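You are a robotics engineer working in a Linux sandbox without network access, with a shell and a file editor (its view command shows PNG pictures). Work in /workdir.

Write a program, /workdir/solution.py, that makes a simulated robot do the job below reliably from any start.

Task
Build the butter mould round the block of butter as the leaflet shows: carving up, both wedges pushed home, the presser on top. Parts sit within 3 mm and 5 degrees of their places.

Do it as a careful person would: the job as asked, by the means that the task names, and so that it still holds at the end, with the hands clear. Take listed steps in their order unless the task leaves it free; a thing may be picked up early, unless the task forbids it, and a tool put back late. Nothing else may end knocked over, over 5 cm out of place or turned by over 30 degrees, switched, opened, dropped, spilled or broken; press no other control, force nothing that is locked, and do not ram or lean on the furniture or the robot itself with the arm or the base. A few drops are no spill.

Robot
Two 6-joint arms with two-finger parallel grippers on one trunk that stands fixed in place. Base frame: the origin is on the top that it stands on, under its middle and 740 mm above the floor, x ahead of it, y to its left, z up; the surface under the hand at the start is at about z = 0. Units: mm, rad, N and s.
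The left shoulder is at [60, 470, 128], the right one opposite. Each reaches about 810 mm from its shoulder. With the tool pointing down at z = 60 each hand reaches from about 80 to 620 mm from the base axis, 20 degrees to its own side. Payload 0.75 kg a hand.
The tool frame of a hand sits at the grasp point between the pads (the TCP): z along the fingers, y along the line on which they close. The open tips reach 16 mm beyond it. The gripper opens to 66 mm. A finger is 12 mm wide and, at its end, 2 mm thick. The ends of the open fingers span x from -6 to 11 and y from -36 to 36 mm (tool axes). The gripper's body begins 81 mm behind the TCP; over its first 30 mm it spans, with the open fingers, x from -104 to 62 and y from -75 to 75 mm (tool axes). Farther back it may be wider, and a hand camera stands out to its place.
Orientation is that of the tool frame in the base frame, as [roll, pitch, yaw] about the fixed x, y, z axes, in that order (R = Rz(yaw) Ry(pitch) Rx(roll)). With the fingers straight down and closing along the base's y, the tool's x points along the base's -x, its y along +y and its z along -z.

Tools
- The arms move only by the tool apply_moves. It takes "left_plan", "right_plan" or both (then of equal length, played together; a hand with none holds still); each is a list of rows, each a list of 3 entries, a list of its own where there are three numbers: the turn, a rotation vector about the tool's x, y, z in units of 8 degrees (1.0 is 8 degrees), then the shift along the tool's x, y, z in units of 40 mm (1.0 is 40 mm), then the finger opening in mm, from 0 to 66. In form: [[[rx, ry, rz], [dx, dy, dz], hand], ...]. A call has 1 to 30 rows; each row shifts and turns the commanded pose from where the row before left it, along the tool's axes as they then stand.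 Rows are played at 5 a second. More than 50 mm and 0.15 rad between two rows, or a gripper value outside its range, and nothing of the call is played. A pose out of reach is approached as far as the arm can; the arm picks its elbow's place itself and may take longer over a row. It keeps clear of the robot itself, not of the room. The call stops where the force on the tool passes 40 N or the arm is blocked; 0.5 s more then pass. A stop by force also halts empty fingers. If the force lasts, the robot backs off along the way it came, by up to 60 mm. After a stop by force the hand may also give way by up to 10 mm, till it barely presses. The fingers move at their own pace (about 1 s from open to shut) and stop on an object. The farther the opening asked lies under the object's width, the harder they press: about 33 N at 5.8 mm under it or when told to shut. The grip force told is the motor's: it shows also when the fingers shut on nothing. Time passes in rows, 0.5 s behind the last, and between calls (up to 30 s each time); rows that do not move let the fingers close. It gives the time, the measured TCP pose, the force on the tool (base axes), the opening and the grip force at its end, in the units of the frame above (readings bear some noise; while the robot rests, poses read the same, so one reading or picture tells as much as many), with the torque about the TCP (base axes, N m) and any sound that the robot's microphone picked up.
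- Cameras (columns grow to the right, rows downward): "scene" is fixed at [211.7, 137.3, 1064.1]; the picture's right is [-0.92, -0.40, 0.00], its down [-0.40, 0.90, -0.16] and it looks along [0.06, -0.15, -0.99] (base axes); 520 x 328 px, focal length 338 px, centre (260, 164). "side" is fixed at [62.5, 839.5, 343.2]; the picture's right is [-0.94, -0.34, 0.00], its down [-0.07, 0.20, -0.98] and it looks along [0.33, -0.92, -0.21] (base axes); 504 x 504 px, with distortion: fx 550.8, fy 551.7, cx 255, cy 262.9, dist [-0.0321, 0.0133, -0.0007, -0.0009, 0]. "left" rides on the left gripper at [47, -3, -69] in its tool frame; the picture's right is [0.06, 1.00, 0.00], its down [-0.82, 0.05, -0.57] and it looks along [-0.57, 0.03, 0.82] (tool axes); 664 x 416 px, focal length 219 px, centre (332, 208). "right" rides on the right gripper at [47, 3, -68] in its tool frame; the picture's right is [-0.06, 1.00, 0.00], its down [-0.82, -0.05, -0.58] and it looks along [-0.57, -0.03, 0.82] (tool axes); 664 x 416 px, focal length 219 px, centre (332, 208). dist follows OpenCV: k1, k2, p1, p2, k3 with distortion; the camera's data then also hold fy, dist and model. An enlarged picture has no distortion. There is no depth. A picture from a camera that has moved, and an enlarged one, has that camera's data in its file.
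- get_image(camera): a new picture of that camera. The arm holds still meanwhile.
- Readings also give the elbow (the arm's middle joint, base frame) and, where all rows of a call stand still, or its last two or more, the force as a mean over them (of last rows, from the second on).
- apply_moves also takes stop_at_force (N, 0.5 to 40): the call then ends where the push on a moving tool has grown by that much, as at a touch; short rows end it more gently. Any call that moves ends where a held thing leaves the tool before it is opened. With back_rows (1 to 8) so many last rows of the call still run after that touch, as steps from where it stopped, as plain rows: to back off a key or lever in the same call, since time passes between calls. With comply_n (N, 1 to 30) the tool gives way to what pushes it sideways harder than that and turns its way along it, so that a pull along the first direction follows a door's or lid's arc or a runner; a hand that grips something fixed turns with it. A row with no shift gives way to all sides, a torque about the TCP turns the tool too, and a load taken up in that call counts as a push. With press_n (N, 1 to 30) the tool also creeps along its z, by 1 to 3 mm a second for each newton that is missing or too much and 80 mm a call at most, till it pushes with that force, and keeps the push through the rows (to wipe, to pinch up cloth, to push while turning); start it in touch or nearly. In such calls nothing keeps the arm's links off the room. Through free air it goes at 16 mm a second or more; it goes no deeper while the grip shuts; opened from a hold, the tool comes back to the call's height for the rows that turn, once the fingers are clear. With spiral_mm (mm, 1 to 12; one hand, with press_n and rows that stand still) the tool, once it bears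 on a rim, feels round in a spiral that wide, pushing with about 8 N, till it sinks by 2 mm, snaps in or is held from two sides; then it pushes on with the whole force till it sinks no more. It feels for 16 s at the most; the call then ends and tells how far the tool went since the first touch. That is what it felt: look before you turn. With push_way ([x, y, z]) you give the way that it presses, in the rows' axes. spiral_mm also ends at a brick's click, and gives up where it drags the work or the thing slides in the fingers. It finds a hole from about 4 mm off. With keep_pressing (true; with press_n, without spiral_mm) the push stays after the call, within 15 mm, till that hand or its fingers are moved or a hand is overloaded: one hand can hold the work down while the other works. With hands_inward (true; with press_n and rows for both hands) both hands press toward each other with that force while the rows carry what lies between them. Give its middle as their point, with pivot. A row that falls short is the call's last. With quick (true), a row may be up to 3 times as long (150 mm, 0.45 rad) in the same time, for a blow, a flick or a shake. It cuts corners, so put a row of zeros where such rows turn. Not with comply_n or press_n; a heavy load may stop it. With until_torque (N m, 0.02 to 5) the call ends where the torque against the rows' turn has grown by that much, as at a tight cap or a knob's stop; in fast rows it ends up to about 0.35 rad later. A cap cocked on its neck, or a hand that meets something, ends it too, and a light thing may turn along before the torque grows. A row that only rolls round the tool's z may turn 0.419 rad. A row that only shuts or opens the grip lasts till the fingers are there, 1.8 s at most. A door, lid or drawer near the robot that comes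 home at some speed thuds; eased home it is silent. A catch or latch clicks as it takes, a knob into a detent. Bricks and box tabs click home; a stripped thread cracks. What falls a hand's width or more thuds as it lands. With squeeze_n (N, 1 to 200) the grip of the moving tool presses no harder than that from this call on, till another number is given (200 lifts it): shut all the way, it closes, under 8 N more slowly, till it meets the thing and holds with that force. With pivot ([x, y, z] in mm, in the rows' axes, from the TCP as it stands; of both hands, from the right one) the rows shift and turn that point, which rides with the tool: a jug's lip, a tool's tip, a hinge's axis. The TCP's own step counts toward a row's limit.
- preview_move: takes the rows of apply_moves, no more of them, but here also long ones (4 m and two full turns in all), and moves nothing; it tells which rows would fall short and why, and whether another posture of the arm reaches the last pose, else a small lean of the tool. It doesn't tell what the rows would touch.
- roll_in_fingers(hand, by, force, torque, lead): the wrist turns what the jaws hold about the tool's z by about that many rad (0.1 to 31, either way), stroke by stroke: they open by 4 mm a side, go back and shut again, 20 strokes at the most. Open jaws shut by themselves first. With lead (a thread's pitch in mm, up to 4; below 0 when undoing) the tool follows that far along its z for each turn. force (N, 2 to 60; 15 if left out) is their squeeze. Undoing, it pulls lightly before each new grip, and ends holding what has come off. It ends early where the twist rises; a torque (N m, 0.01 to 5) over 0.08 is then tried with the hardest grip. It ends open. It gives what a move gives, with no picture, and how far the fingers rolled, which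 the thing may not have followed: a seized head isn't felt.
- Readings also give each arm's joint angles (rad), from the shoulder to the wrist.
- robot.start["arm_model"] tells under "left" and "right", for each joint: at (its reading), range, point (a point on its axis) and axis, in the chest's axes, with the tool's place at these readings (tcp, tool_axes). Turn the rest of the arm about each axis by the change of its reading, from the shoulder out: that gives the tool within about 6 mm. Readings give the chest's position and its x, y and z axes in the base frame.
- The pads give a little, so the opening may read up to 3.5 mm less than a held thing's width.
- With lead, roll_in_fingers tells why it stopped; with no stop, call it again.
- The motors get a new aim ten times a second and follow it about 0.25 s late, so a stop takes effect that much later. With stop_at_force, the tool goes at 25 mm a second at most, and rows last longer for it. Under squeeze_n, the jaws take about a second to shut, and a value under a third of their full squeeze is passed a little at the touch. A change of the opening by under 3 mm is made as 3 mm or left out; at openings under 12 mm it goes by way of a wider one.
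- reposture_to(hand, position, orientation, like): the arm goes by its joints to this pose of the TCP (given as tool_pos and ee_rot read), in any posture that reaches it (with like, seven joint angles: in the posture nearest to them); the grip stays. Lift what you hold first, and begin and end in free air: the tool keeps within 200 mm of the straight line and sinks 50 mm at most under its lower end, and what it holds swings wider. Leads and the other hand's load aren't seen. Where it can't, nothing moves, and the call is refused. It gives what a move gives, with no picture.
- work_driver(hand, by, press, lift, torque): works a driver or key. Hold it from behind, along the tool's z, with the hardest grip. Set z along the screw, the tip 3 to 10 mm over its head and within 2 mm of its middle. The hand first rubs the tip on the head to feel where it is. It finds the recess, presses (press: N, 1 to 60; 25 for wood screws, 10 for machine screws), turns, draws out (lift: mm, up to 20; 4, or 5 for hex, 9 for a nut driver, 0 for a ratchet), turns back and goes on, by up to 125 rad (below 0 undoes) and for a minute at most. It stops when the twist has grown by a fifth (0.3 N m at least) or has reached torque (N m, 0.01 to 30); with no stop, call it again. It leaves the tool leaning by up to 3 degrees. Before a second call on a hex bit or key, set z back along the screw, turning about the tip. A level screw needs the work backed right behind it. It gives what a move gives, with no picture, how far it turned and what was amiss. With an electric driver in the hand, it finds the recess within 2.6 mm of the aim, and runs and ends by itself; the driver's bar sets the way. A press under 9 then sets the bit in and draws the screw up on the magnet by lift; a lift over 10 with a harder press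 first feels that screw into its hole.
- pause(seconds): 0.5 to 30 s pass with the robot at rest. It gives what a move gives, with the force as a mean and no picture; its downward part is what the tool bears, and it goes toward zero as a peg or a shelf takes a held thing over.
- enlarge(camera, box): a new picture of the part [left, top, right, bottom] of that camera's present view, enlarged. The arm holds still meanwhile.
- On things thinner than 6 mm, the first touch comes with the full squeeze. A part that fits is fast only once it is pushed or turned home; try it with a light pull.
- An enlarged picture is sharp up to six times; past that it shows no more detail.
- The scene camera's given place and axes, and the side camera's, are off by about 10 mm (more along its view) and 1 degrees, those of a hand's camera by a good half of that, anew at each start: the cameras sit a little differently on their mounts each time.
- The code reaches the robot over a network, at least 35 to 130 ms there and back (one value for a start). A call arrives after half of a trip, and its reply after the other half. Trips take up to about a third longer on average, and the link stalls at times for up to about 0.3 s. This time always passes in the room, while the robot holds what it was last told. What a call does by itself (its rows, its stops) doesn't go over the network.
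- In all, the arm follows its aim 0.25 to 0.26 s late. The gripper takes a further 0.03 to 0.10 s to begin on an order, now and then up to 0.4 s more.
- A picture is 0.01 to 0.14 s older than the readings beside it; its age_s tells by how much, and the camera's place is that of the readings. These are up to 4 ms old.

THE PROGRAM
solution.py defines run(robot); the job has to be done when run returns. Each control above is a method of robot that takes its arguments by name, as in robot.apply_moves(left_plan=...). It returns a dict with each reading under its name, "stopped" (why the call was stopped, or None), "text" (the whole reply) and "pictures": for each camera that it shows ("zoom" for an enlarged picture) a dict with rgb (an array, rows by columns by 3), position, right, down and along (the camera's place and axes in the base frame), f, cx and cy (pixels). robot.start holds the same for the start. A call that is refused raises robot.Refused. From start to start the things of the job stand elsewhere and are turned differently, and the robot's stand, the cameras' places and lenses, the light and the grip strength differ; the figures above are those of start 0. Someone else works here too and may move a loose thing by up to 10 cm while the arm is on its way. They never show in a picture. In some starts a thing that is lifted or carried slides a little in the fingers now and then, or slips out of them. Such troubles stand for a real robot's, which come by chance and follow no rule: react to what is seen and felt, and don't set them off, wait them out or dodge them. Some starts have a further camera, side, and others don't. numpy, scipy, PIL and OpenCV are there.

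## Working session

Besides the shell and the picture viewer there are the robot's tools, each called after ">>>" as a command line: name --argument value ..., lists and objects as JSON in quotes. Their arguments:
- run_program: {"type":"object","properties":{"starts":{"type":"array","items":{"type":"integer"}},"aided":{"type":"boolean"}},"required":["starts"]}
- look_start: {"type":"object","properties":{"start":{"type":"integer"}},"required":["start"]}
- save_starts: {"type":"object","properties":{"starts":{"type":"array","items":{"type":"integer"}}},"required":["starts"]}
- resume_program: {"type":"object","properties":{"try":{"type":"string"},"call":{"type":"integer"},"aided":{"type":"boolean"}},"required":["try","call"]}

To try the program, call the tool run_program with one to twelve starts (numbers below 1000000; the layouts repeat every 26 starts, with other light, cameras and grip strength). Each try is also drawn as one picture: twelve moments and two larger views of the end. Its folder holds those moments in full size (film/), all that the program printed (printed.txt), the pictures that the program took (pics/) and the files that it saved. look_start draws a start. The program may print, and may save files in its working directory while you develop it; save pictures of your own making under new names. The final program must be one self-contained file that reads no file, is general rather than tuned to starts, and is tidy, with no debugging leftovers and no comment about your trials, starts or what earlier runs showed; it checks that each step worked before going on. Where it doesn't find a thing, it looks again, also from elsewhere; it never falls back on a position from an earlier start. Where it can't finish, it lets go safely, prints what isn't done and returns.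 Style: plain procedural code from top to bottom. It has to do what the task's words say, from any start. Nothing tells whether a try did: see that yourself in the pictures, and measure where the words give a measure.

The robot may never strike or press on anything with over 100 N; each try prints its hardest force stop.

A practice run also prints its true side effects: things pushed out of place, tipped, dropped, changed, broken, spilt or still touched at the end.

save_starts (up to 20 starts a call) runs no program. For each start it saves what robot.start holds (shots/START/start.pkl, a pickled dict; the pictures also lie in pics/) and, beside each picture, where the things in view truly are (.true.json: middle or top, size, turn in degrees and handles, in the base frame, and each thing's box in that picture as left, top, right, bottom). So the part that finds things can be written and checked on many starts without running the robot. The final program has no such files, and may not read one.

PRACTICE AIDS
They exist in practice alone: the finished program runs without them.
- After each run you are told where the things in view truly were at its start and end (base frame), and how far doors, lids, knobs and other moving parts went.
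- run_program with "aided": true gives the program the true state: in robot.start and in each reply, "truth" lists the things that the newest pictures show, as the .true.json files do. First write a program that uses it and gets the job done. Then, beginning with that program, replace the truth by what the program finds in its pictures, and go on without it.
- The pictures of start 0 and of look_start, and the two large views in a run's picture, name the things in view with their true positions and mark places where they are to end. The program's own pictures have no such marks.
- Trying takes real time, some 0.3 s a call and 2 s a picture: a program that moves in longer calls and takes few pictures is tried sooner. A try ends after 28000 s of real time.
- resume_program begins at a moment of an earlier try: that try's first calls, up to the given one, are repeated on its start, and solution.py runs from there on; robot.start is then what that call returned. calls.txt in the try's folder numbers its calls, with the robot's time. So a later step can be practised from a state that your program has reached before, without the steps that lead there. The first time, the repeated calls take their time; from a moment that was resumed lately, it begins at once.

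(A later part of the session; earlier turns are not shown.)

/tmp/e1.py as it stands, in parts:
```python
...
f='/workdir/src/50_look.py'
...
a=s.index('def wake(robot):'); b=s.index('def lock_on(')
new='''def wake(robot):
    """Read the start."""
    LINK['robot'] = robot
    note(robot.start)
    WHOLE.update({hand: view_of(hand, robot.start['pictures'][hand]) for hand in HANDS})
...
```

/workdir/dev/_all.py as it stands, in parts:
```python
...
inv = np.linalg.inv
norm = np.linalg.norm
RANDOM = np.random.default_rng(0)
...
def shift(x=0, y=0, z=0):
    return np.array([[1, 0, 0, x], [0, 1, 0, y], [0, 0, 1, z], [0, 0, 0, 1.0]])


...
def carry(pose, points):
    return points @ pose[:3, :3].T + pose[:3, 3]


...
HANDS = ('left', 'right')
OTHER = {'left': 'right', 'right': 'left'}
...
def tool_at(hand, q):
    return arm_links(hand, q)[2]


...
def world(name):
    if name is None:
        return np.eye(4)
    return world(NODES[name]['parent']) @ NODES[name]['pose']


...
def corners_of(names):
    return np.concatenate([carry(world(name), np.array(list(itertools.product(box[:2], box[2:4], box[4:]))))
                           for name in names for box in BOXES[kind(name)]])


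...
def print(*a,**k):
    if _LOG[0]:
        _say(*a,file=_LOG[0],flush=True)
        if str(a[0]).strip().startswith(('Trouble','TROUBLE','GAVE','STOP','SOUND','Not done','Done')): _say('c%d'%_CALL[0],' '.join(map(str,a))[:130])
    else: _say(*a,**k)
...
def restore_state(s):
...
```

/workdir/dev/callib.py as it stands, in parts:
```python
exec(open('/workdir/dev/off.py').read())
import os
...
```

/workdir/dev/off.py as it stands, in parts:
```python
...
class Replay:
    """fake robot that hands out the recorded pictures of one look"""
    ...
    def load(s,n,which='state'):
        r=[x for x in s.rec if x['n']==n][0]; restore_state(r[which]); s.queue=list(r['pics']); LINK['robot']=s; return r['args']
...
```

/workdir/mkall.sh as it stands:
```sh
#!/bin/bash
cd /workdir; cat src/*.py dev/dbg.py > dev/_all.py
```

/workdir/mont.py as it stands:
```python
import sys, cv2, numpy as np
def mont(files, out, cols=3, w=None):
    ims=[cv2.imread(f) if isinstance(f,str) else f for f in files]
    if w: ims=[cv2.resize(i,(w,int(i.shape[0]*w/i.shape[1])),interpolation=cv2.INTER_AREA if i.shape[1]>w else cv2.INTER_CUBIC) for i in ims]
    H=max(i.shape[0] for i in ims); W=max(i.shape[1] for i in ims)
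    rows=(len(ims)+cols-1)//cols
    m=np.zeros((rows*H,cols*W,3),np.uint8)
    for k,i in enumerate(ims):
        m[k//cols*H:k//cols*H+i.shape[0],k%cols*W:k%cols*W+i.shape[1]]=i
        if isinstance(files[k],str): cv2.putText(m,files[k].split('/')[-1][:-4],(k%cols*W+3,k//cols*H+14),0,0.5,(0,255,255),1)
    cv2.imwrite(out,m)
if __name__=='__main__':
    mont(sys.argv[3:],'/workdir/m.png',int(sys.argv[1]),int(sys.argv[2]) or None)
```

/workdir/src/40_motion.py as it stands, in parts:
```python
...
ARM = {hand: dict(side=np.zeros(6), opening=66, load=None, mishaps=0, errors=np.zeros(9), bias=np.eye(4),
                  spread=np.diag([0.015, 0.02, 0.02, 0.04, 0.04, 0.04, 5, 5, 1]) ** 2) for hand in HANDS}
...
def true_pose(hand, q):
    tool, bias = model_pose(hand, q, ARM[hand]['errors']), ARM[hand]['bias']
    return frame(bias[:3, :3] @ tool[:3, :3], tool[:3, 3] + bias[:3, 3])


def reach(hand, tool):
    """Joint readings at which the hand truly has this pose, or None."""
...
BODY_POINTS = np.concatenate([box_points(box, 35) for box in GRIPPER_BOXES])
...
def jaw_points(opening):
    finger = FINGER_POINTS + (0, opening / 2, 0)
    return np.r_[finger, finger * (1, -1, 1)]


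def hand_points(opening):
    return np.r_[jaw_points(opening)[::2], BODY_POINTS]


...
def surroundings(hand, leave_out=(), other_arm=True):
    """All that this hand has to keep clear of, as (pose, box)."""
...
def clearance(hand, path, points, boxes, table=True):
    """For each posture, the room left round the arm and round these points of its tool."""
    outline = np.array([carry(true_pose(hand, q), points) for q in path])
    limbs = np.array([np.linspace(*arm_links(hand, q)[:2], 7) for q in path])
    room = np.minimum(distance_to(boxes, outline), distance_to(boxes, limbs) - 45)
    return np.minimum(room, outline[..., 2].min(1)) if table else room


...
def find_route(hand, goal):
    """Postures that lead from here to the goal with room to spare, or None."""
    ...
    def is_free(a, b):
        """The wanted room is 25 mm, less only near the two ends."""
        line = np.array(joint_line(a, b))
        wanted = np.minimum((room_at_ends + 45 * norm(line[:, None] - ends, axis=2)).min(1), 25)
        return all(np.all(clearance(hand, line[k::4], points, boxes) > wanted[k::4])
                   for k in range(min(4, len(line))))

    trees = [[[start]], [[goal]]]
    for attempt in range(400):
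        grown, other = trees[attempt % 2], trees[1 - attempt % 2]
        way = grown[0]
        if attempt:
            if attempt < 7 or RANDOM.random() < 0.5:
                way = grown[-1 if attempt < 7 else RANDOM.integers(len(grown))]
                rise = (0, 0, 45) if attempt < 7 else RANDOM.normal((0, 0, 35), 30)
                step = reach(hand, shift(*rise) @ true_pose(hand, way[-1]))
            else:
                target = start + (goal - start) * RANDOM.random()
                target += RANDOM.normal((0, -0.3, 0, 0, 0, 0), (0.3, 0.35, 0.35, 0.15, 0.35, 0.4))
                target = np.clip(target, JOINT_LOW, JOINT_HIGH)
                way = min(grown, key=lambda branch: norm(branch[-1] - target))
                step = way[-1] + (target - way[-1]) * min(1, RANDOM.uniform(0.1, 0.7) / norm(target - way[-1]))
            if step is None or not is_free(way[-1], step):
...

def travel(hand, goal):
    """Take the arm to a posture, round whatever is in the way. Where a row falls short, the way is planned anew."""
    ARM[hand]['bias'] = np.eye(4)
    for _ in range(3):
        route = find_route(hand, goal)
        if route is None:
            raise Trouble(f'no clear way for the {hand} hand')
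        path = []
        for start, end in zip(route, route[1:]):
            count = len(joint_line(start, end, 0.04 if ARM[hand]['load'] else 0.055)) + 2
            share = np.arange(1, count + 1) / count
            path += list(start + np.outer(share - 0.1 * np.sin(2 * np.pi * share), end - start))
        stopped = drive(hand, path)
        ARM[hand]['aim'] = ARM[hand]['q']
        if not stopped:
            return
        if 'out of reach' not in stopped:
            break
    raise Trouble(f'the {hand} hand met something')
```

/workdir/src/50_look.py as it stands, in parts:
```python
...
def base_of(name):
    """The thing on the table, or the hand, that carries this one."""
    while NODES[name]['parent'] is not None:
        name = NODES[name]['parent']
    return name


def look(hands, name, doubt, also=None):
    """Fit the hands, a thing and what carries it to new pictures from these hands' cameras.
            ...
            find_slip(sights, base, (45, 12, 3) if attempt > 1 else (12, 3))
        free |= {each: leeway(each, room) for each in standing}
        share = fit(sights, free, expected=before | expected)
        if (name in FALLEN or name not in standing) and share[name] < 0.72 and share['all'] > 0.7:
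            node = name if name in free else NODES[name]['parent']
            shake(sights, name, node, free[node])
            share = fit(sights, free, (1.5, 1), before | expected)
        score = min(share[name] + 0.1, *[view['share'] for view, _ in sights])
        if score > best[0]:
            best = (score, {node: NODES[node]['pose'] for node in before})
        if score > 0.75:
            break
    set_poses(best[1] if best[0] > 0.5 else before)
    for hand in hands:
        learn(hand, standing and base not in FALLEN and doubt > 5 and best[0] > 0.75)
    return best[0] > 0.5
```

```bash
cd /workdir && sed -n 77,88p runs/051_start315/log.txt | cut -c1-250; sed -n 98,110p runs/051_start315/log.txt | cut -c1-200; ls runs/051_start315/*.pkl | tr '\n' ' '; echo; grep -n "Trouble: the wedge" -B12 -A30 runs/051_start312/log.txt | cut -c1-170
```

```text
  look038 c350  0.94 v0.89,0.93 l[0.4 -0.8 -0.9|0.3 -0.0 0.1] r[-0.2 -0.1 -0.3|0.2 -0.1 -0.2] go 0.4-0
  look039 c352  0.84 v0.91,0.93 go
      misfit 1.2 0.2 [-0.5 0.6 0.1|0.3 -0.0 0.3]
PLAN c352 side board 2 right 4.7 at[ 0.  0. 76.] z[-0.3 -0.  -0.9] x[ 0.9  0.  -0.3] FROM at[-22.  -0.  72.] z[ 0.6 -0.  -0.8] x[0.8 0.  0.6] [200.0 0.0 110.0|-0.0 -0.0 -150.0] 24s
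  look040 c357  0.88 v0.92 l[-1.3 1.0 0.4|0.0 -0.3 0.1] go
  look041 c359  0.88 v0.91 go 1.2+0
  look042 c362  0.90 v0.92 go 2.4-0 1.2+1
  look043 c372  0.91 v0.91 r[-0.8 -0.5 0.9|-0.1 -0.0 -0.1] g[0.5 0.1 0.4|0.3 0.3 0.1] go 1.4+0 3.0-5
  look044 c375  0.88 v0.90 go 3.2+3 0.5-1
  look045 c377  0.89 v0.91 go 0.7+0
  ROUTE left None 6.0s
Trouble: no clear way for the left hand
  look049 c387  0.89 v0.89 go
  ROUTE left 3 3.1s
  look050 c402  0.90 v0.90 l[0.0 -0.2 -0.9|0.2 -0.1 -0.0] g[0.0 -0.1 0.8|0.4 -0.1 -0.1] go
  look051 c403  0.74 v0.90 go
      misfit 0.6 0.3 [-0.3 0.2 0.2|0.1 -0.0 0.2]
PLAN c418 side board 2 right 0.3 at[ 0. -0. 76.] z[-0.  0. -1.] x[-1.  0.  0.] 18s
  look052 c423  0.96 v0.96 r[-0.7 0.6 0.7|-0.1 -0.2 -0.0] go 0.9+0 1.1+1 1.2+1 2.4+1 1.6-1 0.9-0 1.6+1 1.1+1 0.9+2 1.0+2 1.5-1
  look053 c426  0.96 v0.96 go 2.5-0 0.7-1
  look054 c428  0.96 v0.96 go 1.5-0
  look055 c437  0.95 v0.96,0.91 r[0.6 0.5 1.6|-0.3 -0.1 -0.1] l[-0.2 -0.3 -1.0|0.3 -0.2 -0.1] g[-0.2 -0.0 0.7|-0.2 -0.4 0.2] go 1.0-0 4.3-3
  look056 c441  0.92 v0.95,0.90 go 3.4-0 0.3-0
      misfit 0.3 1.0 [-0.3 -0.1 0.7|-0.4 -0.2 0.0]
  look057 c456  0.92 v0.95,0.88 go 0.3+2 1.5-2 0.7+1 1.4+2 1.8+2 1.3-0 1.1+1 1.3+2 1.6+1 1.6+1 1.9+1 1.3+0 0.8-1
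runs/051_start315/locate149.pkl runs/051_start315/locate171.pkl runs/051_start315/locate323.pkl runs/051_start315/locate346.pkl runs/051_start315/looks.pkl runs/051_start315/route383.pkl runs/051_start315/route384.pkl runs/051_start315/route385.pkl runs/051_start315/route386.pkl runs/051_start315/route387.pkl runs/051_start315/state028.pkl runs/051_start315/state062.pkl runs/051_start315/state106.pkl runs/051_start315/state121.pkl runs/051_start315/state177.pkl runs/051_start315/state193.pkl runs/051_start315/state266.pkl runs/051_start315/state274.pkl runs/051_start315/state291.pkl runs/051_start315/state297.pkl runs/051_start315/state352.pkl runs/051_start315/state383.pkl runs/051_start315/state384.pkl runs/051_start315/state385.pkl runs/051_start315/state386.pkl runs/051_start315/state418.pkl runs/051_start315/state467.pkl runs/051_start315/state514.pkl runs/051_start315/state569.pkl runs/051_start315/state640.pkl runs/051_start315/state688.pkl runs/051_start315/state726.pkl runs/051_start315/state765.pkl 
92-  look050 c374  0.85 v0.87 go 1.8+0 1.1-0
93-  look051 c376  0.80 v0.85 go 0.8-1
94-  look052 c386  0.87 v0.91,0.95 r[-0.3 -0.3 0.2|-0.0 0.1 -0.0] l[-0.6 -0.0 -0.1|-0.1 0.2 0.1] g[1.1 0.1 -0.5|0.3 0.1 -0.1] go 1.0+0 3.3-4
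95-  look053 c393  0.82 v0.87,0.97 go 2.0+2 4.5-0 1.5+2 2.8+2 0.4-0
96-      misfit 0.8 0.4 [0.4 0.5 0.3|0.4 -0.2 -0.4]
97-  look054 c407  0.83 v0.90,0.96 go 0.7+0 0.9+0 2.2+2 1.0-0 0.4+2 1.1+2 1.0+3 0.8-4 3.8-4 2.1+2 2.0+4 1.3+1
98-      misfit 1.5 1.0 [0.8 -1.2 0.8|-0.3 -0.4 -0.5]
99-  look055 c417  0.62 v0.86,0.95 / 0.64 v0.87,0.95 / 0.55 v0.82,0.93 / 0.68 v0.87,0.93 go 0.9+0 1.3-1 1.3+2 1.9+4 0.5-1 0.4+1 0.5+2 0.3+2
100-      misfit 7.8 2.1 [-0.4 -7.8 1.3|2.6 0.3 -0.4]
101-  look056 c422  0.74 v0.86,0.92 go 6.2+17 3.7+2
102-  look057 c428  0.50 v0.87,0.90 / 0.50 v0.87,0.90 / 0.52 v0.87,0.91 / 0.50 v0.87,0.90 / 0.54 v0.88,0.91 / 0.50 v0.87,0.90 / 0.50 v0.87,0.90 / 0.48 v0.87,0.90 go 2.4+3
103-      misfit 4.9 5.6 [1.0 -5.1 4.7|5.1 0.1 0.0]
104:Trouble: the wedge does not sit right
105-PLAN c441 wedge 1 left 1.4 at[ 0.  0. 87.] z[ 0.5  0.  -0.9] x[-0.9  0.  -0.5] 0s
106-  look058 c444  0.50 v0.87 / 0.54 v0.86 / 0.50 v0.87 / 0.54 v0.86 / 0.50 v0.86 / 0.50 v0.86 l[0.4 0.1 0.3|-0.1 -0.1 0.1] go
107-  look059 c447  0.34 v0.84 / 0.46 v0.88 / 0.37 v0.83 / 0.44 v0.84 / 0.37 v0.83 / 0.44 v0.84 / 0.34 v0.84 / 0.38 v0.83 go 1.9+1 0.5-1
108-  look060 c452  0.38 v0.81 / 0.45 v0.85 / 0.42 v0.86 / 0.44 v0.86 / 0.45 v0.87 / 0.49 v0.88 / 0.45 v0.87 / 0.47 v0.83 go 1.7+4 1.5+3 1.1+3 0.4+2
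109-Trouble: the left hand met something
110-PLAN c466 wedge 1 right 1.9 at[-0. -0. 87.] z[ 0.   0.5 -0.9] x[0.  0.9 0.5] 1s
111-  look061 c470  0.36 v0.84 / 0.40 v0.86 / 0.31 v0.83 / 0.40 v0.85 / 0.41 v0.86 / 0.47 v0.87 r[0.1 -0.0 -0.2|-0.2 0.2 -0.1] go 2.8+13 2.3-9
112-  look062 c472  0.36 v0.84 / 0.51 v0.84 / 0.45 v0.85 / 0.46 v0.85 / 0.45 v0.85 / 0.46 v0.85 / 0.46 v0.85 / 0.46 v0.85 go 0.9-1
113-  look063 c475  0.35 v0.80 / 0.46 v0.86 / 0.35 v0.80 / 0.46 v0.86 / 0.35 v0.80 / 0.44 v0.86 / 0.35 v0.80 / 0.47 v0.81 go 2.3+3 1.0-1
114-Trouble: the right hand did not get hold of the wedge
115-LOSTAT wedge 1 [420.8 1.1 21.2|2.6 -2.2 -59.3] from [420.7 2.3 20.0|1.9 -2.5 -58.9]
116-LOCATE c508 wedge 1 0.80 3 [428.2   5.7  65.4] yaw -58 tilt 3 z 17..114 7s
117-LOCATE c530 wedge 1 0.80 4 [427.6   4.9  65.6] yaw 120 tilt 4 z 17..115 8s
118-PLAN c530 wedge 1 right 1.7 at[ 0.  0. 87.] z[ 0.  -0.6 -0.8] x[ 0.   0.8 -0.6] 6s
119-  look064 c533  0.73 v0.95 r[0.9 0.2 0.3|0.0 0.1 -0.0] go 2.2-2 1.2+0 1.6+1
120-  look065 c536  0.68 v0.95 / 0.66 v0.95 go 2.3-2 1.1-0
121-  look066 c538  0.64 v0.93 / 0.64 v0.93 / 0.64 v0.93 / 0.57 v0.93 / 0.64 v0.93 / 0.57 v0.93 / 0.64 v0.93 / 0.54 v0.93 go 1.3-1
122-  look067 c549  0.85 v0.76,0.94 r[0.8 0.4 0.2|0.0 0.1 -0.1] l[-0.2 0.3 0.0|-0.1 -0.1 0.1] g[-0.9 -0.0 -1.2|-0.4 -0.6 0.0] go 2.0+0 1.8-1 0.6-2 2.4-3
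123-  look068 c556  0.86 v0.79,0.94 go 3.1+3 1.2-2 1.5-0 2.6-1 0.7+1
124-      misfit 1.4 1.8 [1.4 0.0 1.6|-0.2 -0.6 -0.1]
125-  look069 c567  0.82 v0.92,0.91 go 3.2+4 0.6+2 1.1+2 1.5+4 1.3+3 1.9+3 1.2+2 1.4+2 0.8-2
126-      misfit 0.8 0.5 [0.0 -0.7 -0.3|-0.2 -0.5 -0.3]
127-  look070 c579  0.71 v0.92,0.90 / 0.70 v0.92,0.90 go 2.0+0 1.1-2 0.6-1 0.5-0 1.4-4 1.1-1 0.6-2 1.9+4 2.0+4 1.8+4
128-      misfit 0.8 1.3 [0.4 0.4 -1.2|0.6 -0.5 -0.5]
129-  look071 c584  0.76 v0.92,0.89 go 5.2+18 4.3-0
130-  look072 c589  0.75 v0.94,0.89 go 3.3-5
131-      misfit 1.1 1.3 [0.9 -0.0 -1.2|0.2 -0.6 -1.0]
132-PLAN c589 wedge 2 right 0.2 at[-0. -0. 87.] z[-0.  -0.2 -1. ] x[-0.  -1.   0.2] 0s
133-  look073 c593  0.72 v0.88 / 0.72 v0.88 r[0.1 0.2 0.3|-0.2 0.0 -0.0] go
134-  look074 c595  0.75 v0.84 go 0.8-1
```

```bash
cd /workdir && python3 mont.py 1 1500 runs/051_start312/d054.jpg runs/051_start312/d055.jpg runs/051_start312/d057.jpg; sed -n 30,143p dev/dbg.py | grep -n "route\|def " | head -40; cat dev/off.py
```

```text
8:def rack_truth():
12:def snapshot():
14:def restore_state(s):
26:    def __init__(s,r): s.r=r; s.start=r.start; s.Refused=r.Refused
27:    def __getattr__(s,n):
28:        def call(**k):
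43:def fit(sights,free,*a,**k):
48:def true_pose_of(snap,h): return snap['nodes'][h]['pose']
49:def look(hands,name,doubt,also=None):
57:def misfit(part,seat):
60:def push_to(hand,goal,*a,**k):
63:def wiggle(hand,*a):
66:def butter_towards(seat):
70:_find_route=find_route
71:def find_route(hand,goal):
72:    t=_time.time(); r=_find_route(hand,goal)
74:        print('  ROUTE',hand,r and len(r),'%.1fs'%(_time.time()-t)); _pickle.dump((snapshot(),hand,goal),open('route%03d.pkl'%_CALL[0],'wb'))
77:def gfmt(g):
79:def plan_carry(parts,seats):
87:def search(view,wanted):
92:def recover(sort):
97:def locate(part,views):
106:def run(robot):
113:def fit_mount(hand,view):
# offline helpers: exec the current modules
import glob,pickle,sys,time
exec(open('/workdir/dev/_all.py').read())
def load_survey(s):
    d=pickle.load(open(glob.glob(f'/workdir/runs/015_start{s}/survey.pkl')[0],'rb')); return d
def mosaic(cam,whole,tiles,n):
    v=view_of(cam,whole)
    if not tiles: return v
    v=dict(v,f=v['f']*n,centre=v['centre']*n,rgb=cv2.resize(v['rgb'],None,fx=n,fy=n))
    for t in tiles:
        t=view_of(cam,t); s=v['f']/t['f']; o=v['centre']-0.5-s*(t['centre']-0.5)
        cv2.warpAffine(t['rgb'],np.array([[s,0,o[0]],[0,s,o[1]]]),v['rgb'].shape[1::-1],v['rgb'],borderMode=cv2.BORDER_TRANSPARENT)
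    return v
def restore(shot):
    NODES.clear()
    for h in HANDS: ARM[h].update(shot['ARM'][h])
    for n,(p,T) in shot['poses'].items():
        put(n,p,T,GRIPPER if n in HANDS else FINGER if n.endswith('finger 1') else mirrored(FINGER,1,-1)[len(FINGER):] if n.endswith('finger 2') else None)
STARTS=[0,27,2,29,4,31,6,33,8,35,11,38]
def uniq(truth):
    out=[]
    for t in truth:
        if not any(u['name']==t['name'] and norm(np.array(u['centre'])-t['centre'])<8 for u in out): out.append(t)
    return out
import json
from PIL import Image
class Replay:
    """fake robot that hands out the recorded pictures of one look"""
    def __init__(s,run):
        s.run=f'/workdir/runs/{run}'; s.rec=pickle.load(open(s.run+'/looks.pkl','rb')); s.index={}
        for f in sorted(glob.glob(s.run+'/pics/*.json')):
            if 'true' in f: continue
            d=json.load(open(f))
            if 'position' in d and 'age_s' in d: s.index[s.key(d)]=f[:-4]+'png'
        s.start={'pictures':{}}
        for c in('left','right','scene'):
            d=json.load(open(f'{s.run}/pics/000_{c}.json')); d={k:np.array(v) if isinstance(v,list) else v for k,v in d.items()}
            s.start['pictures'][c]=dict(d,rgb=np.array(Image.open(f'{s.run}/pics/000_{c}.png').convert('RGB')))
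        WHOLE.update({h:view_of(h,s.start['pictures'][h]) for h in HANDS})
    def key(s,d): return tuple(np.round(np.r_[d['position'],d['f'],d['cx'],d['cy'],1000*d['age_s']],1))
    def pic(s,d): return dict(d,rgb=np.array(Image.open(s.index[s.key(d)]).convert('RGB')))
    def enlarge(s,camera,box): return {'pictures':{'zoom':s.pic(s.queue.pop(0))}}
    def get_image(s,camera): return {'pictures':{camera:s.pic(s.queue.pop(0))}}
    def load(s,n,which='state'):
        r=[x for x in s.rec if x['n']==n][0]; restore_state(r[which]); s.queue=list(r['pics']); LINK['robot']=s; return r['args']
    def look(s,n,which='state'):
        a=s.load(n,which); _N[0]=n; return look(*a)
```

View /workdir/m.png

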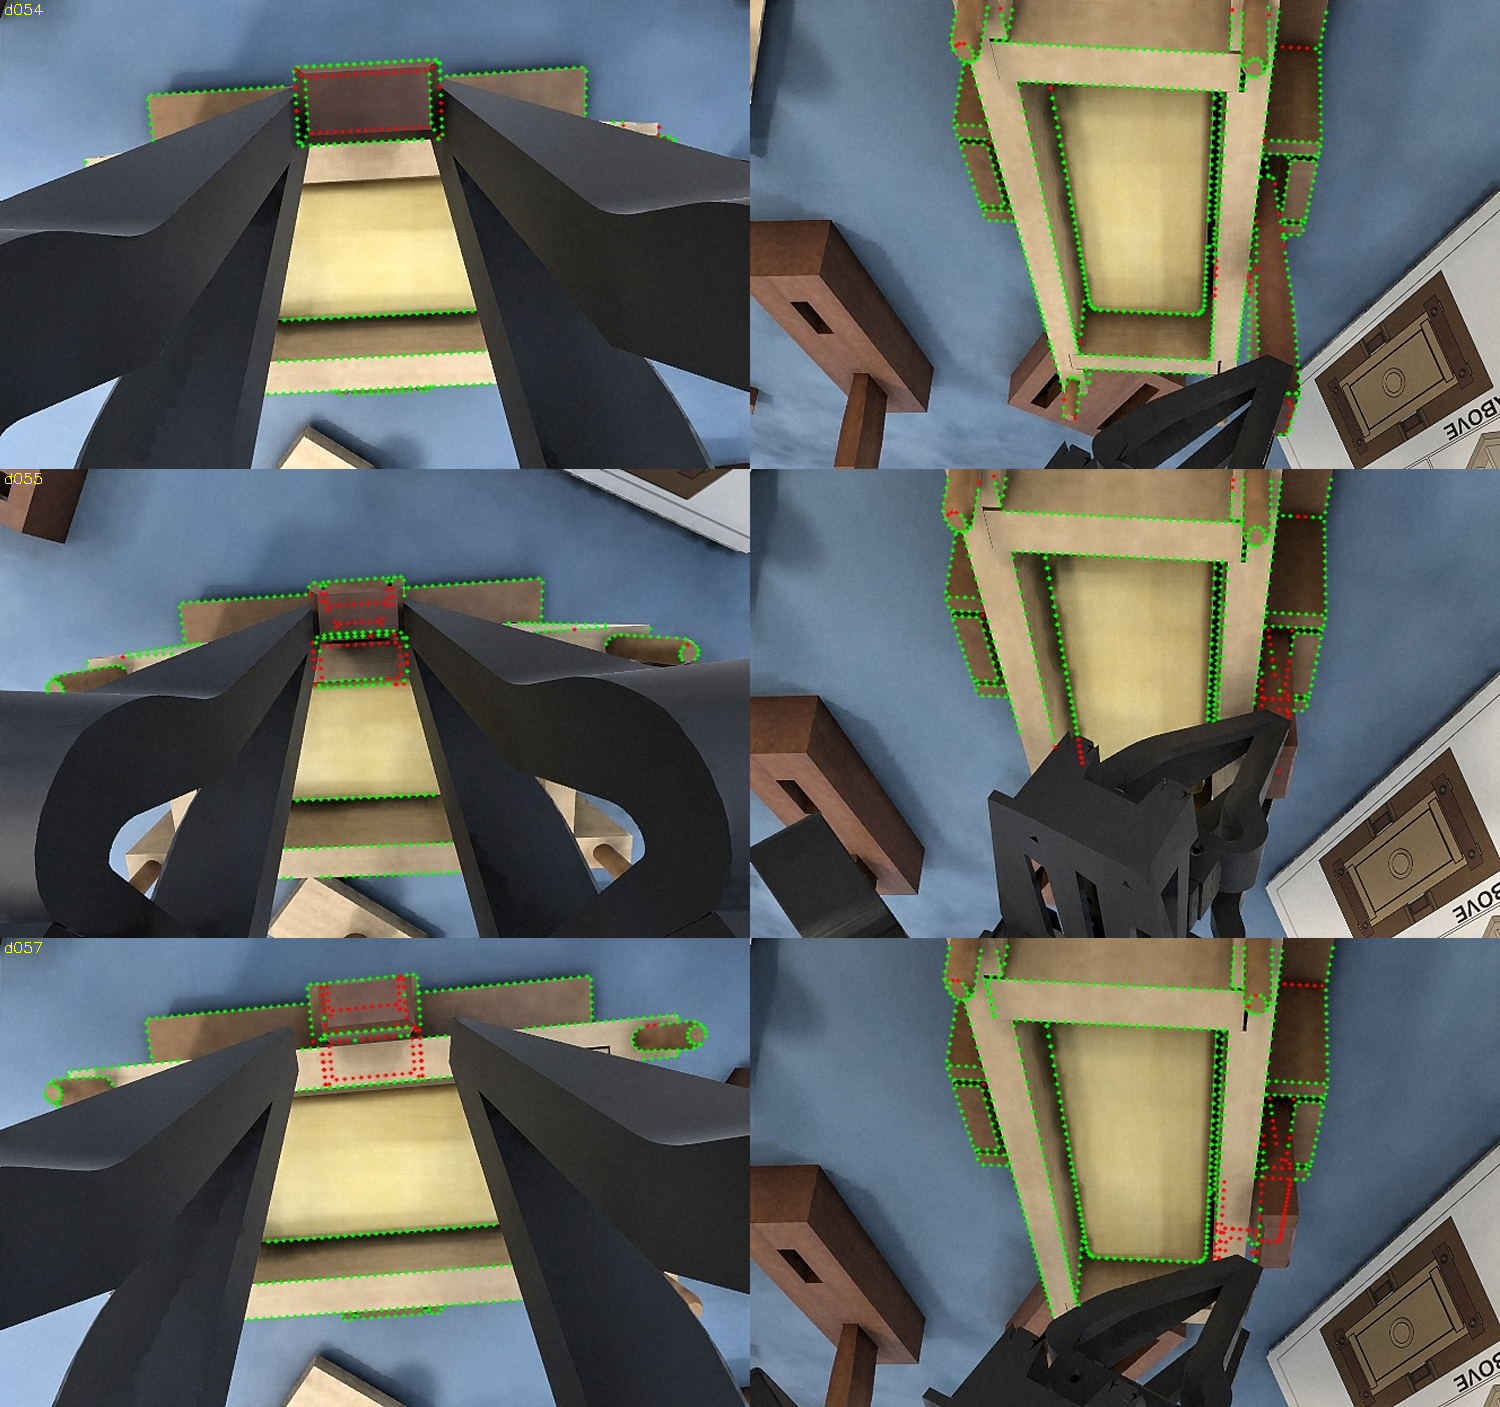

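```bash
cd /workdir && ./mkall.sh && cat > /tmp/l1.py <<'EOF'
exec(open('/workdir/dev/off.py').read())
import re,inspect
VERB[0]=0
src=open('/workdir/src/50_look.py').read()
src=src[src.index('def look('):].replace('def look(','def look2(')
src=src.replace("        if score > best[0]:","        HOOK(attempt,score,share,name,also,base)\n        if score > best[0]:")
exec(src)
def HOOK(attempt,score,share,name,also,base):
    ref=also or (base if base!=name else None)
    c=corners_of([name])
    h=base if base in HANDS else ref
    REC.append((attempt,score,carry(inv(world(h)),c) if h else c))
for run in sys.argv[1:]:
    R=Replay(run)
    for line in open(R.run+'/log.txt'):
        m=re.match(r'\s+look(\d+) c\d+ (.*)',line)
        if not m or m[2].count('/')<2: continue
        n=int(m[1]); a=R.load(n); REC=[]
        name=a[1]; base=base_of(name); also=a[3] if len(a)>3 else None
        h=base if base in HANDS else (also or (base if base!=name else None))
        c0=corners_of([name]); c0=carry(inv(world(h)),c0) if h else c0
        look2(*a)
        if len(REC)>1: print(run[-3:],n,name,'in' if base in HANDS else 'on',base,a[2],' '.join('%.2f(%.0f)'%(s,norm(c-c0,axis=1).max()) for k,s,c in REC),flush=True)
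EOF
(python3 /tmp/l1.py $(ls runs | grep ^051_) > /tmp/l1a.txt 2>&1 &) ; timeout 570 python3 /tmp/l1.py $(ls runs | grep ^048_) > /tmp/l1b.txt 2>&1; cat /tmp/l1a.txt /tmp/l1b.txt
```

```text
306 12 butter in left 25 0.43(4) 0.43(11) 0.42(14)
306 13 butter in left 0 0.35(7) 0.68(20) 0.69(20) 0.69(20)
306 74 tie bar 1 on tie bar 1 25 0.70(1) 0.70(1) 0.72(1)
306 75 tie bar 1 on tie bar 1 4 0.72(0) 0.71(0) 0.72(0) 0.72(0)
306 82 tie bar 1 in left 0 0.68(0) 0.68(0) 0.68(0) 0.59(2)
308 67 tie bar 2 on tie bar 2 25 0.64(2) 0.64(2) 0.74(3)
309 68 wedge 2 in left 0 0.75(1) 0.72(1) 0.70(1) 0.79(3)
309 82 wedge 1 on bed 0 0.72(2) 0.70(2) 0.72(2) 0.72(2)
309 83 tie bar 1 on tie bar 1 25 0.69(1) 0.69(1) 0.69(1)
309 84 tie bar 1 on tie bar 1 4 0.73(0) 0.73(1) 0.73(1) 0.73(1)
309 93 tie bar 2 on tie bar 2 25 0.00(9) 0.50(43) 0.53(54)
309 105 presser in right 25 0.70(0) 0.70(0) 0.50(6)
310 67 wedge 1 on bed 0 0.69(2) 0.69(2) 0.72(3) 0.69(2)
310 85 tie bar 2 on tie bar 2 4 0.66(0) 0.70(0) 0.69(0) 0.70(0)
312 55 wedge 1 in right 0 0.75(1) 0.78(13)
312 57 wedge 1 on bed 0 0.60(1) 0.61(1) 0.60(3) 0.58(1)
312 58 wedge 1 on bed 25 0.70(4) 0.60(2) 0.62(4)
312 59 wedge 1 on bed 4 0.62(2) 0.59(2) 0.54(2) 0.64(2)
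312 60 wedge 1 on bed 4 0.58(3) 0.54(2) 0.55(2) 0.54(2)
312 61 wedge 1 on bed 25 0.50(5) 0.43(4) 0.68(5)
312 62 wedge 1 on bed 4 0.56(2) 0.56(2) 0.56(2) 0.56(2)
312 63 wedge 1 on bed 4 0.56(3) 0.56(3) 0.55(3) 0.55(3)
312 66 wedge 1 on wedge 1 4 0.74(0) 0.73(3) 0.74(0) 0.64(3)
312 82 tie bar 1 on tie bar 1 25 0.66(0) 0.66(0) 0.66(0)
313 16 butter in left 25 0.48(4) 0.52(10) 0.64(13)
182 56 wedge 1 on bed 0 0.55(4) 0.69(5) 0.53(4) 0.52(4)
182 76 tie bar 2 on tie bar 2 25 0.63(1) 0.64(1) 0.65(1)
182 84 tie bar 1 on tie bar 1 25 0.70(0) 0.70(0) 0.70(0)
182 86 tie bar 1 on tie bar 1 4 0.73(0) 0.73(1) 0.74(1) 0.73(1)
t20 72 tie bar 2 on tie bar 2 25 0.63(1) 0.62(1) 0.63(1)
t20 73 tie bar 2 on tie bar 2 4 0.69(0) 0.69(1) 0.70(1) 0.69(1)
t20 89 tie bar 1 in right 0 0.74(0) 0.75(0) 0.75(0) 0.75(0)
299 66 tie bar 1 on tie bar 1 25 0.68(2) 0.69(2) 0.69(2)
299 73 tie bar 2 on tie bar 2 25 0.61(2) 0.61(2) 0.61(2)
300 75 tie bar 1 on tie bar 1 25 0.68(1) 0.68(1) 0.68(1)
300 76 tie bar 1 on tie bar 1 4 0.75(0) 0.75(1) 0.75(1) 0.75(1)
301 69 wedge 2 in right 0 0.75(4) 0.68(20) 0.76(4)
301 71 tie bar 2 on tie bar 2 25 0.58(1) 0.72(1) 0.71(1)
301 77 tie bar 2 on bed 0 0.73(1) 0.73(1) 0.73(1) 0.73(1)
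301 78 tie bar 1 on tie bar 1 25 0.42(1) 0.42(1) 0.39(1)
302 39 end board 2 in right 0 0.45(2) 0.55(1) 0.32(11) 0.30(24)
302 51 wedge 1 in right 25 0.71(2) 0.69(2) 0.81(3)
302 52 wedge 1 in right 0 0.74(0) 0.59(1) 0.50(1) 0.70(0)
302 71 tie bar 1 on tie bar 1 25 0.57(0) 0.60(1) 0.61(1)
302 73 tie bar 1 on tie bar 1 4 0.71(0) 0.71(0) 0.71(0) 0.71(0)
303 58 wedge 1 on bed 0 0.64(5) 0.65(4) 0.70(4) 0.66(4)
303 68 tie bar 1 on tie bar 1 25 0.73(0) 0.73(0) 0.73(0)
304 10 butter on butter 4 0.72(0) 0.72(0) 0.72(0) 0.72(0)
304 62 wedge 2 on wedge rack 25 0.75(0) 0.73(0) 0.65(1)
304 64 wedge 2 on wedge rack 4 0.74(0) 0.74(0) 0.74(0) 0.74(0)
304 71 tie bar 2 on tie bar 2 25 0.74(0) 0.74(0) 0.74(0)
304 80 tie bar 1 on tie bar 1 25 0.61(1) 0.61(1) 0.59(1)
305 63 tie bar 2 on tie bar 2 25 0.71(0) 0.72(0) 0.71(0)
305 70 tie bar 1 on tie bar 1 25 0.66(1) 0.70(1) 0.70(1)
306 10 butter in left 25 0.31(5) 0.38(6) 0.36(6)
306 11 butter in left 25 0.23(3) 0.33(16) 0.23(6)
306 12 butter in left 25 0.15(2) 0.25(28) 0.15(40)
306 74 tie bar 1 on tie bar 1 4 0.73(0) 0.73(1) 0.73(1) 0.73(1)
306 83 tie bar 2 on tie bar 2 25 0.00(19) 0.39(44) 0.35(54)
306 84 tie bar 2 on tie bar 2 25 0.65(2) 0.59(2) 0.66(2)
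306 86 tie bar 2 on tie bar 2 4 0.57(0) 0.59(1) 0.59(1) 0.59(1)
306 92 tie bar 2 in left 0 0.65(0) 0.64(0) 0.64(0) 0.63(0)
307 20 side board 1 in left 25 0.62(5) 0.90(24)
308 51 wedge 2 on wedge rack 25 0.73(1) 0.73(1) 0.37(2)
308 69 tie bar 2 on tie bar 2 25 0.60(2) 0.60(2) 0.77(3)
308 76 tie bar 1 on tie bar 1 25 0.62(3) 0.62(3) 0.61(3)
308 77 tie bar 1 on tie bar 1 4 0.75(1) 0.73(2) 0.75(2) 0.75(2)
```

```bash
cd /workdir && cat > /tmp/r1.py <<'EOF'
exec(open('/workdir/dev/off.py').read())
VERB[0]=0
s,hand,goal=pickle.load(open('/workdir/runs/051_start315/route383.pkl','rb'))
restore_state(s)
arm=ARM[hand]; np.set_printoptions(precision=2)
print(hand,arm['q'],goal,arm['gap'],arm['load'], world(hand)[:3,3], world(hand)[:3,2], world(OTHER[hand])[:3,3], world(OTHER[hand])[:3,2])
points=hand_points(arm['gap']); boxes=surroundings(hand)
print('room',clearance(hand,[arm['q'],goal],points,boxes))
for name,way in (('back',-world(hand)[:3,2]),('up',np.array([0,0,1.]))):
    for d in range(0,100,10):
        q=reach(hand,shift(*way*d)@world(hand))
        print(name,d,None if q is None else (np.round(clearance(hand,[q],points,boxes)[0],1),np.round(norm(q-arm['q'])*45,1)),end='; ')
    print()
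# 313
restore_state(pickle.load(open('/workdir/runs/051_start313/state092.pkl','rb')))
R=Replay('051_start313')
for n in (9,12,15):
    R.load(n); h='left'; q=ARM[h]['q']
    print(n,'true',true_pose(h,q)[:3,3],'read',tool_at(h,q)[:3,3],'butter',world('butter')[:3,3])
    for nm,T in (('true',true_pose(h,q)),('read',tool_at(h,q))):
        for lab,P in (('jaws',jaw_points(66)),('body',BODY_POINTS)):
            p=carry(T@shift(z=7),P); r=norm(p[:,:2]-(60,470),axis=1); m=p[:,2]<90
            print('   ',nm,lab,'min r below 90: %.1f'%(r[m].min() if m.any() else 999),'min z within 113: %.1f'%(p[r<113,2].min() if (r<113).any() else 999))
EOF
python3 /tmp/r1.py; ls dev | tr '\n' ' '
```

```text
left [0.89 0.42 1.17 0.72 1.66 1.42] [-0.1 -0.6  1.8  0.   2.   0. ] 20.2 None [247.94  26.96 219.97] [-0.56 -0.33 -0.76] [204.83  -0.71 201.26] [ 0.3   0.15 -0.94]
room [  8.35 302.06]
back 0 (np.float64(8.4), np.float64(0.0)); back 10 (np.float64(6.2), np.float64(2.0)); back 20 (np.float64(1.2), np.float64(4.2)); back 30 (np.float64(6.6), np.float64(6.4)); back 40 (np.float64(15.3), np.float64(8.7)); back 50 (np.float64(24.0), np.float64(11.2)); back 60 (np.float64(32.7), np.float64(13.9)); back 70 (np.float64(41.3), np.float64(16.7)); back 80 (np.float64(47.5), np.float64(19.7)); back 90 (np.float64(50.0), np.float64(23.1)); 
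up 0 (np.float64(8.4), np.float64(0.0)); up 10 (np.float64(1.7), np.float64(2.1)); up 20 (np.float64(-7.7), np.float64(4.3)); up 30 (np.float64(-9.4), np.float64(6.7)); up 40 (np.float64(-6.0), np.float64(9.1)); up 50 (np.float64(-2.7), np.float64(11.7)); up 60 (np.float64(0.7), np.float64(14.5)); up 70 (np.float64(-0.5), np.float64(17.5)); up 80 (np.float64(-3.2), np.float64(20.8)); up 90 (np.float64(-5.5), np.float64(24.5)); 
9 true [216.93 533.81  57.45] read [213.52 538.7   57.46] butter [215.12 530.17   3.75]
    true jaws min r below 90: 118.4 min z within 113: 120.1
    true body min r below 90: 999.0 min z within 113: 143.8
    read jaws min r below 90: 117.1 min z within 113: 107.8
    read body min r below 90: 999.0 min z within 113: 143.4
12 true [216.5  536.34  55.12] read [215.11 541.24  56.58] butter [215.41 530.51   3.35]
    true jaws min r below 90: 117.8 min z within 113: 103.9
    true body min r below 90: 999.0 min z within 113: 134.4
    read jaws min r below 90: 118.1 min z within 113: 104.2
    read body min r below 90: 999.0 min z within 113: 135.4
15 true [220.1  520.82  57.86] read [222.12 523.9   57.38] butter [214.93 528.52   5.63]
    true jaws min r below 90: 118.4 min z within 113: 999.0
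    true body min r below 90: 999.0 min z within 113: 138.4
    read jaws min r below 90: 120.1 min z within 113: 999.0
    read body min r below 90: 999.0 min z within 113: 135.5
_all.py _res.py _x.py b1.py b2.py b3.py bias.py cal.pkl callib.py centre.py dbg.py drop.py exp1.py exp2.py exp3.py exp4.py exp5.py exp6.py exp7.py exp8.py exp_prev.py first3.py foot.py geo_all.py geo_all2.py geo_bed.py geo_finger.py id1.pkl id1.py id2.py id3.py id4.py j1.py later.py lay0.pkl lay11.pkl lay2.pkl lay27.pkl lay29.pkl lay31.pkl lay33.pkl lay35.pkl lay38.pkl lay4.pkl lay6.pkl lay8.pkl lib0.py lib1.py off.py p1.py p2.py plot.py raw.py res.py s1.py s2.py s3.py s4.py s5.py s6.py s7.py selfcol.pkl shapes0.py t1.py t2.py trace.py upto3.py vis0.py w1.py w2.py w3.py w4.py w5.py x1.py x2.py x3.py x4.py 
```

```bash
cd /workdir && ls runs/*/route*.pkl | wc -l; cat > /tmp/r2.py <<'EOF'
exec(open('/workdir/dev/off.py').read())
VERB[0]=0
src=open('/workdir/src/40_motion.py').read()
src=src[src.index('def find_route('):src.index('def travel(')]
variants={'now':src,
 'long':src.replace('range(400)','range(1500)'),
 'small':src.replace('range(400)','range(1500)').replace("RANDOM.normal((0, 0, 35), 30)","RANDOM.normal((0, 0, 35), 30) * RANDOM.choice((0.3, 1))"),
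 'easing':src.replace('range(400)','range(1500)').replace("45 * norm(line","45 / (1 + attempt / 200) * norm(line"),
}
for f in sys.argv[1:]:
  s,hand,goal=pickle.load(open(f,'rb'))
  for k,v in variants.items():
    exec(v); out=[]
    for i in range(5):
        restore_state(s); t=time.time(); r=find_route(hand,goal); out.append('%s/%.0fs'%(r and len(r),time.time()-t))
    print(f[-25:],k,out,flush=True)
EOF
timeout 550 python3 /tmp/r2.py runs/051_start315/route383.pkl runs/051_start315/route385.pkl
```

```text
12
051_start315/route383.pkl now ['None/3s', 'None/3s', 'None/3s', 'None/3s', 'None/3s']
051_start315/route383.pkl long ['3/2s', 'None/11s', 'None/11s', '3/6s', '3/1s']
051_start315/route383.pkl small ['4/9s', '4/9s', '3/2s', 'None/11s', '4/4s']
051_start315/route383.pkl easing ['3/2s', '3/1s', '3/2s', '3/3s', '3/1s']
051_start315/route385.pkl now ['None/3s', 'None/3s', 'None/3s', 'None/3s', 'None/2s']
051_start315/route385.pkl long ['None/10s', 'None/11s', '3/1s', 'None/11s', 'None/11s']
051_start315/route385.pkl small ['4/9s', 'None/11s', '4/7s', 'None/11s', '4/8s']
051_start315/route385.pkl easing ['3/2s', '3/0s', '3/1s', '3/2s', '3/1s']
```

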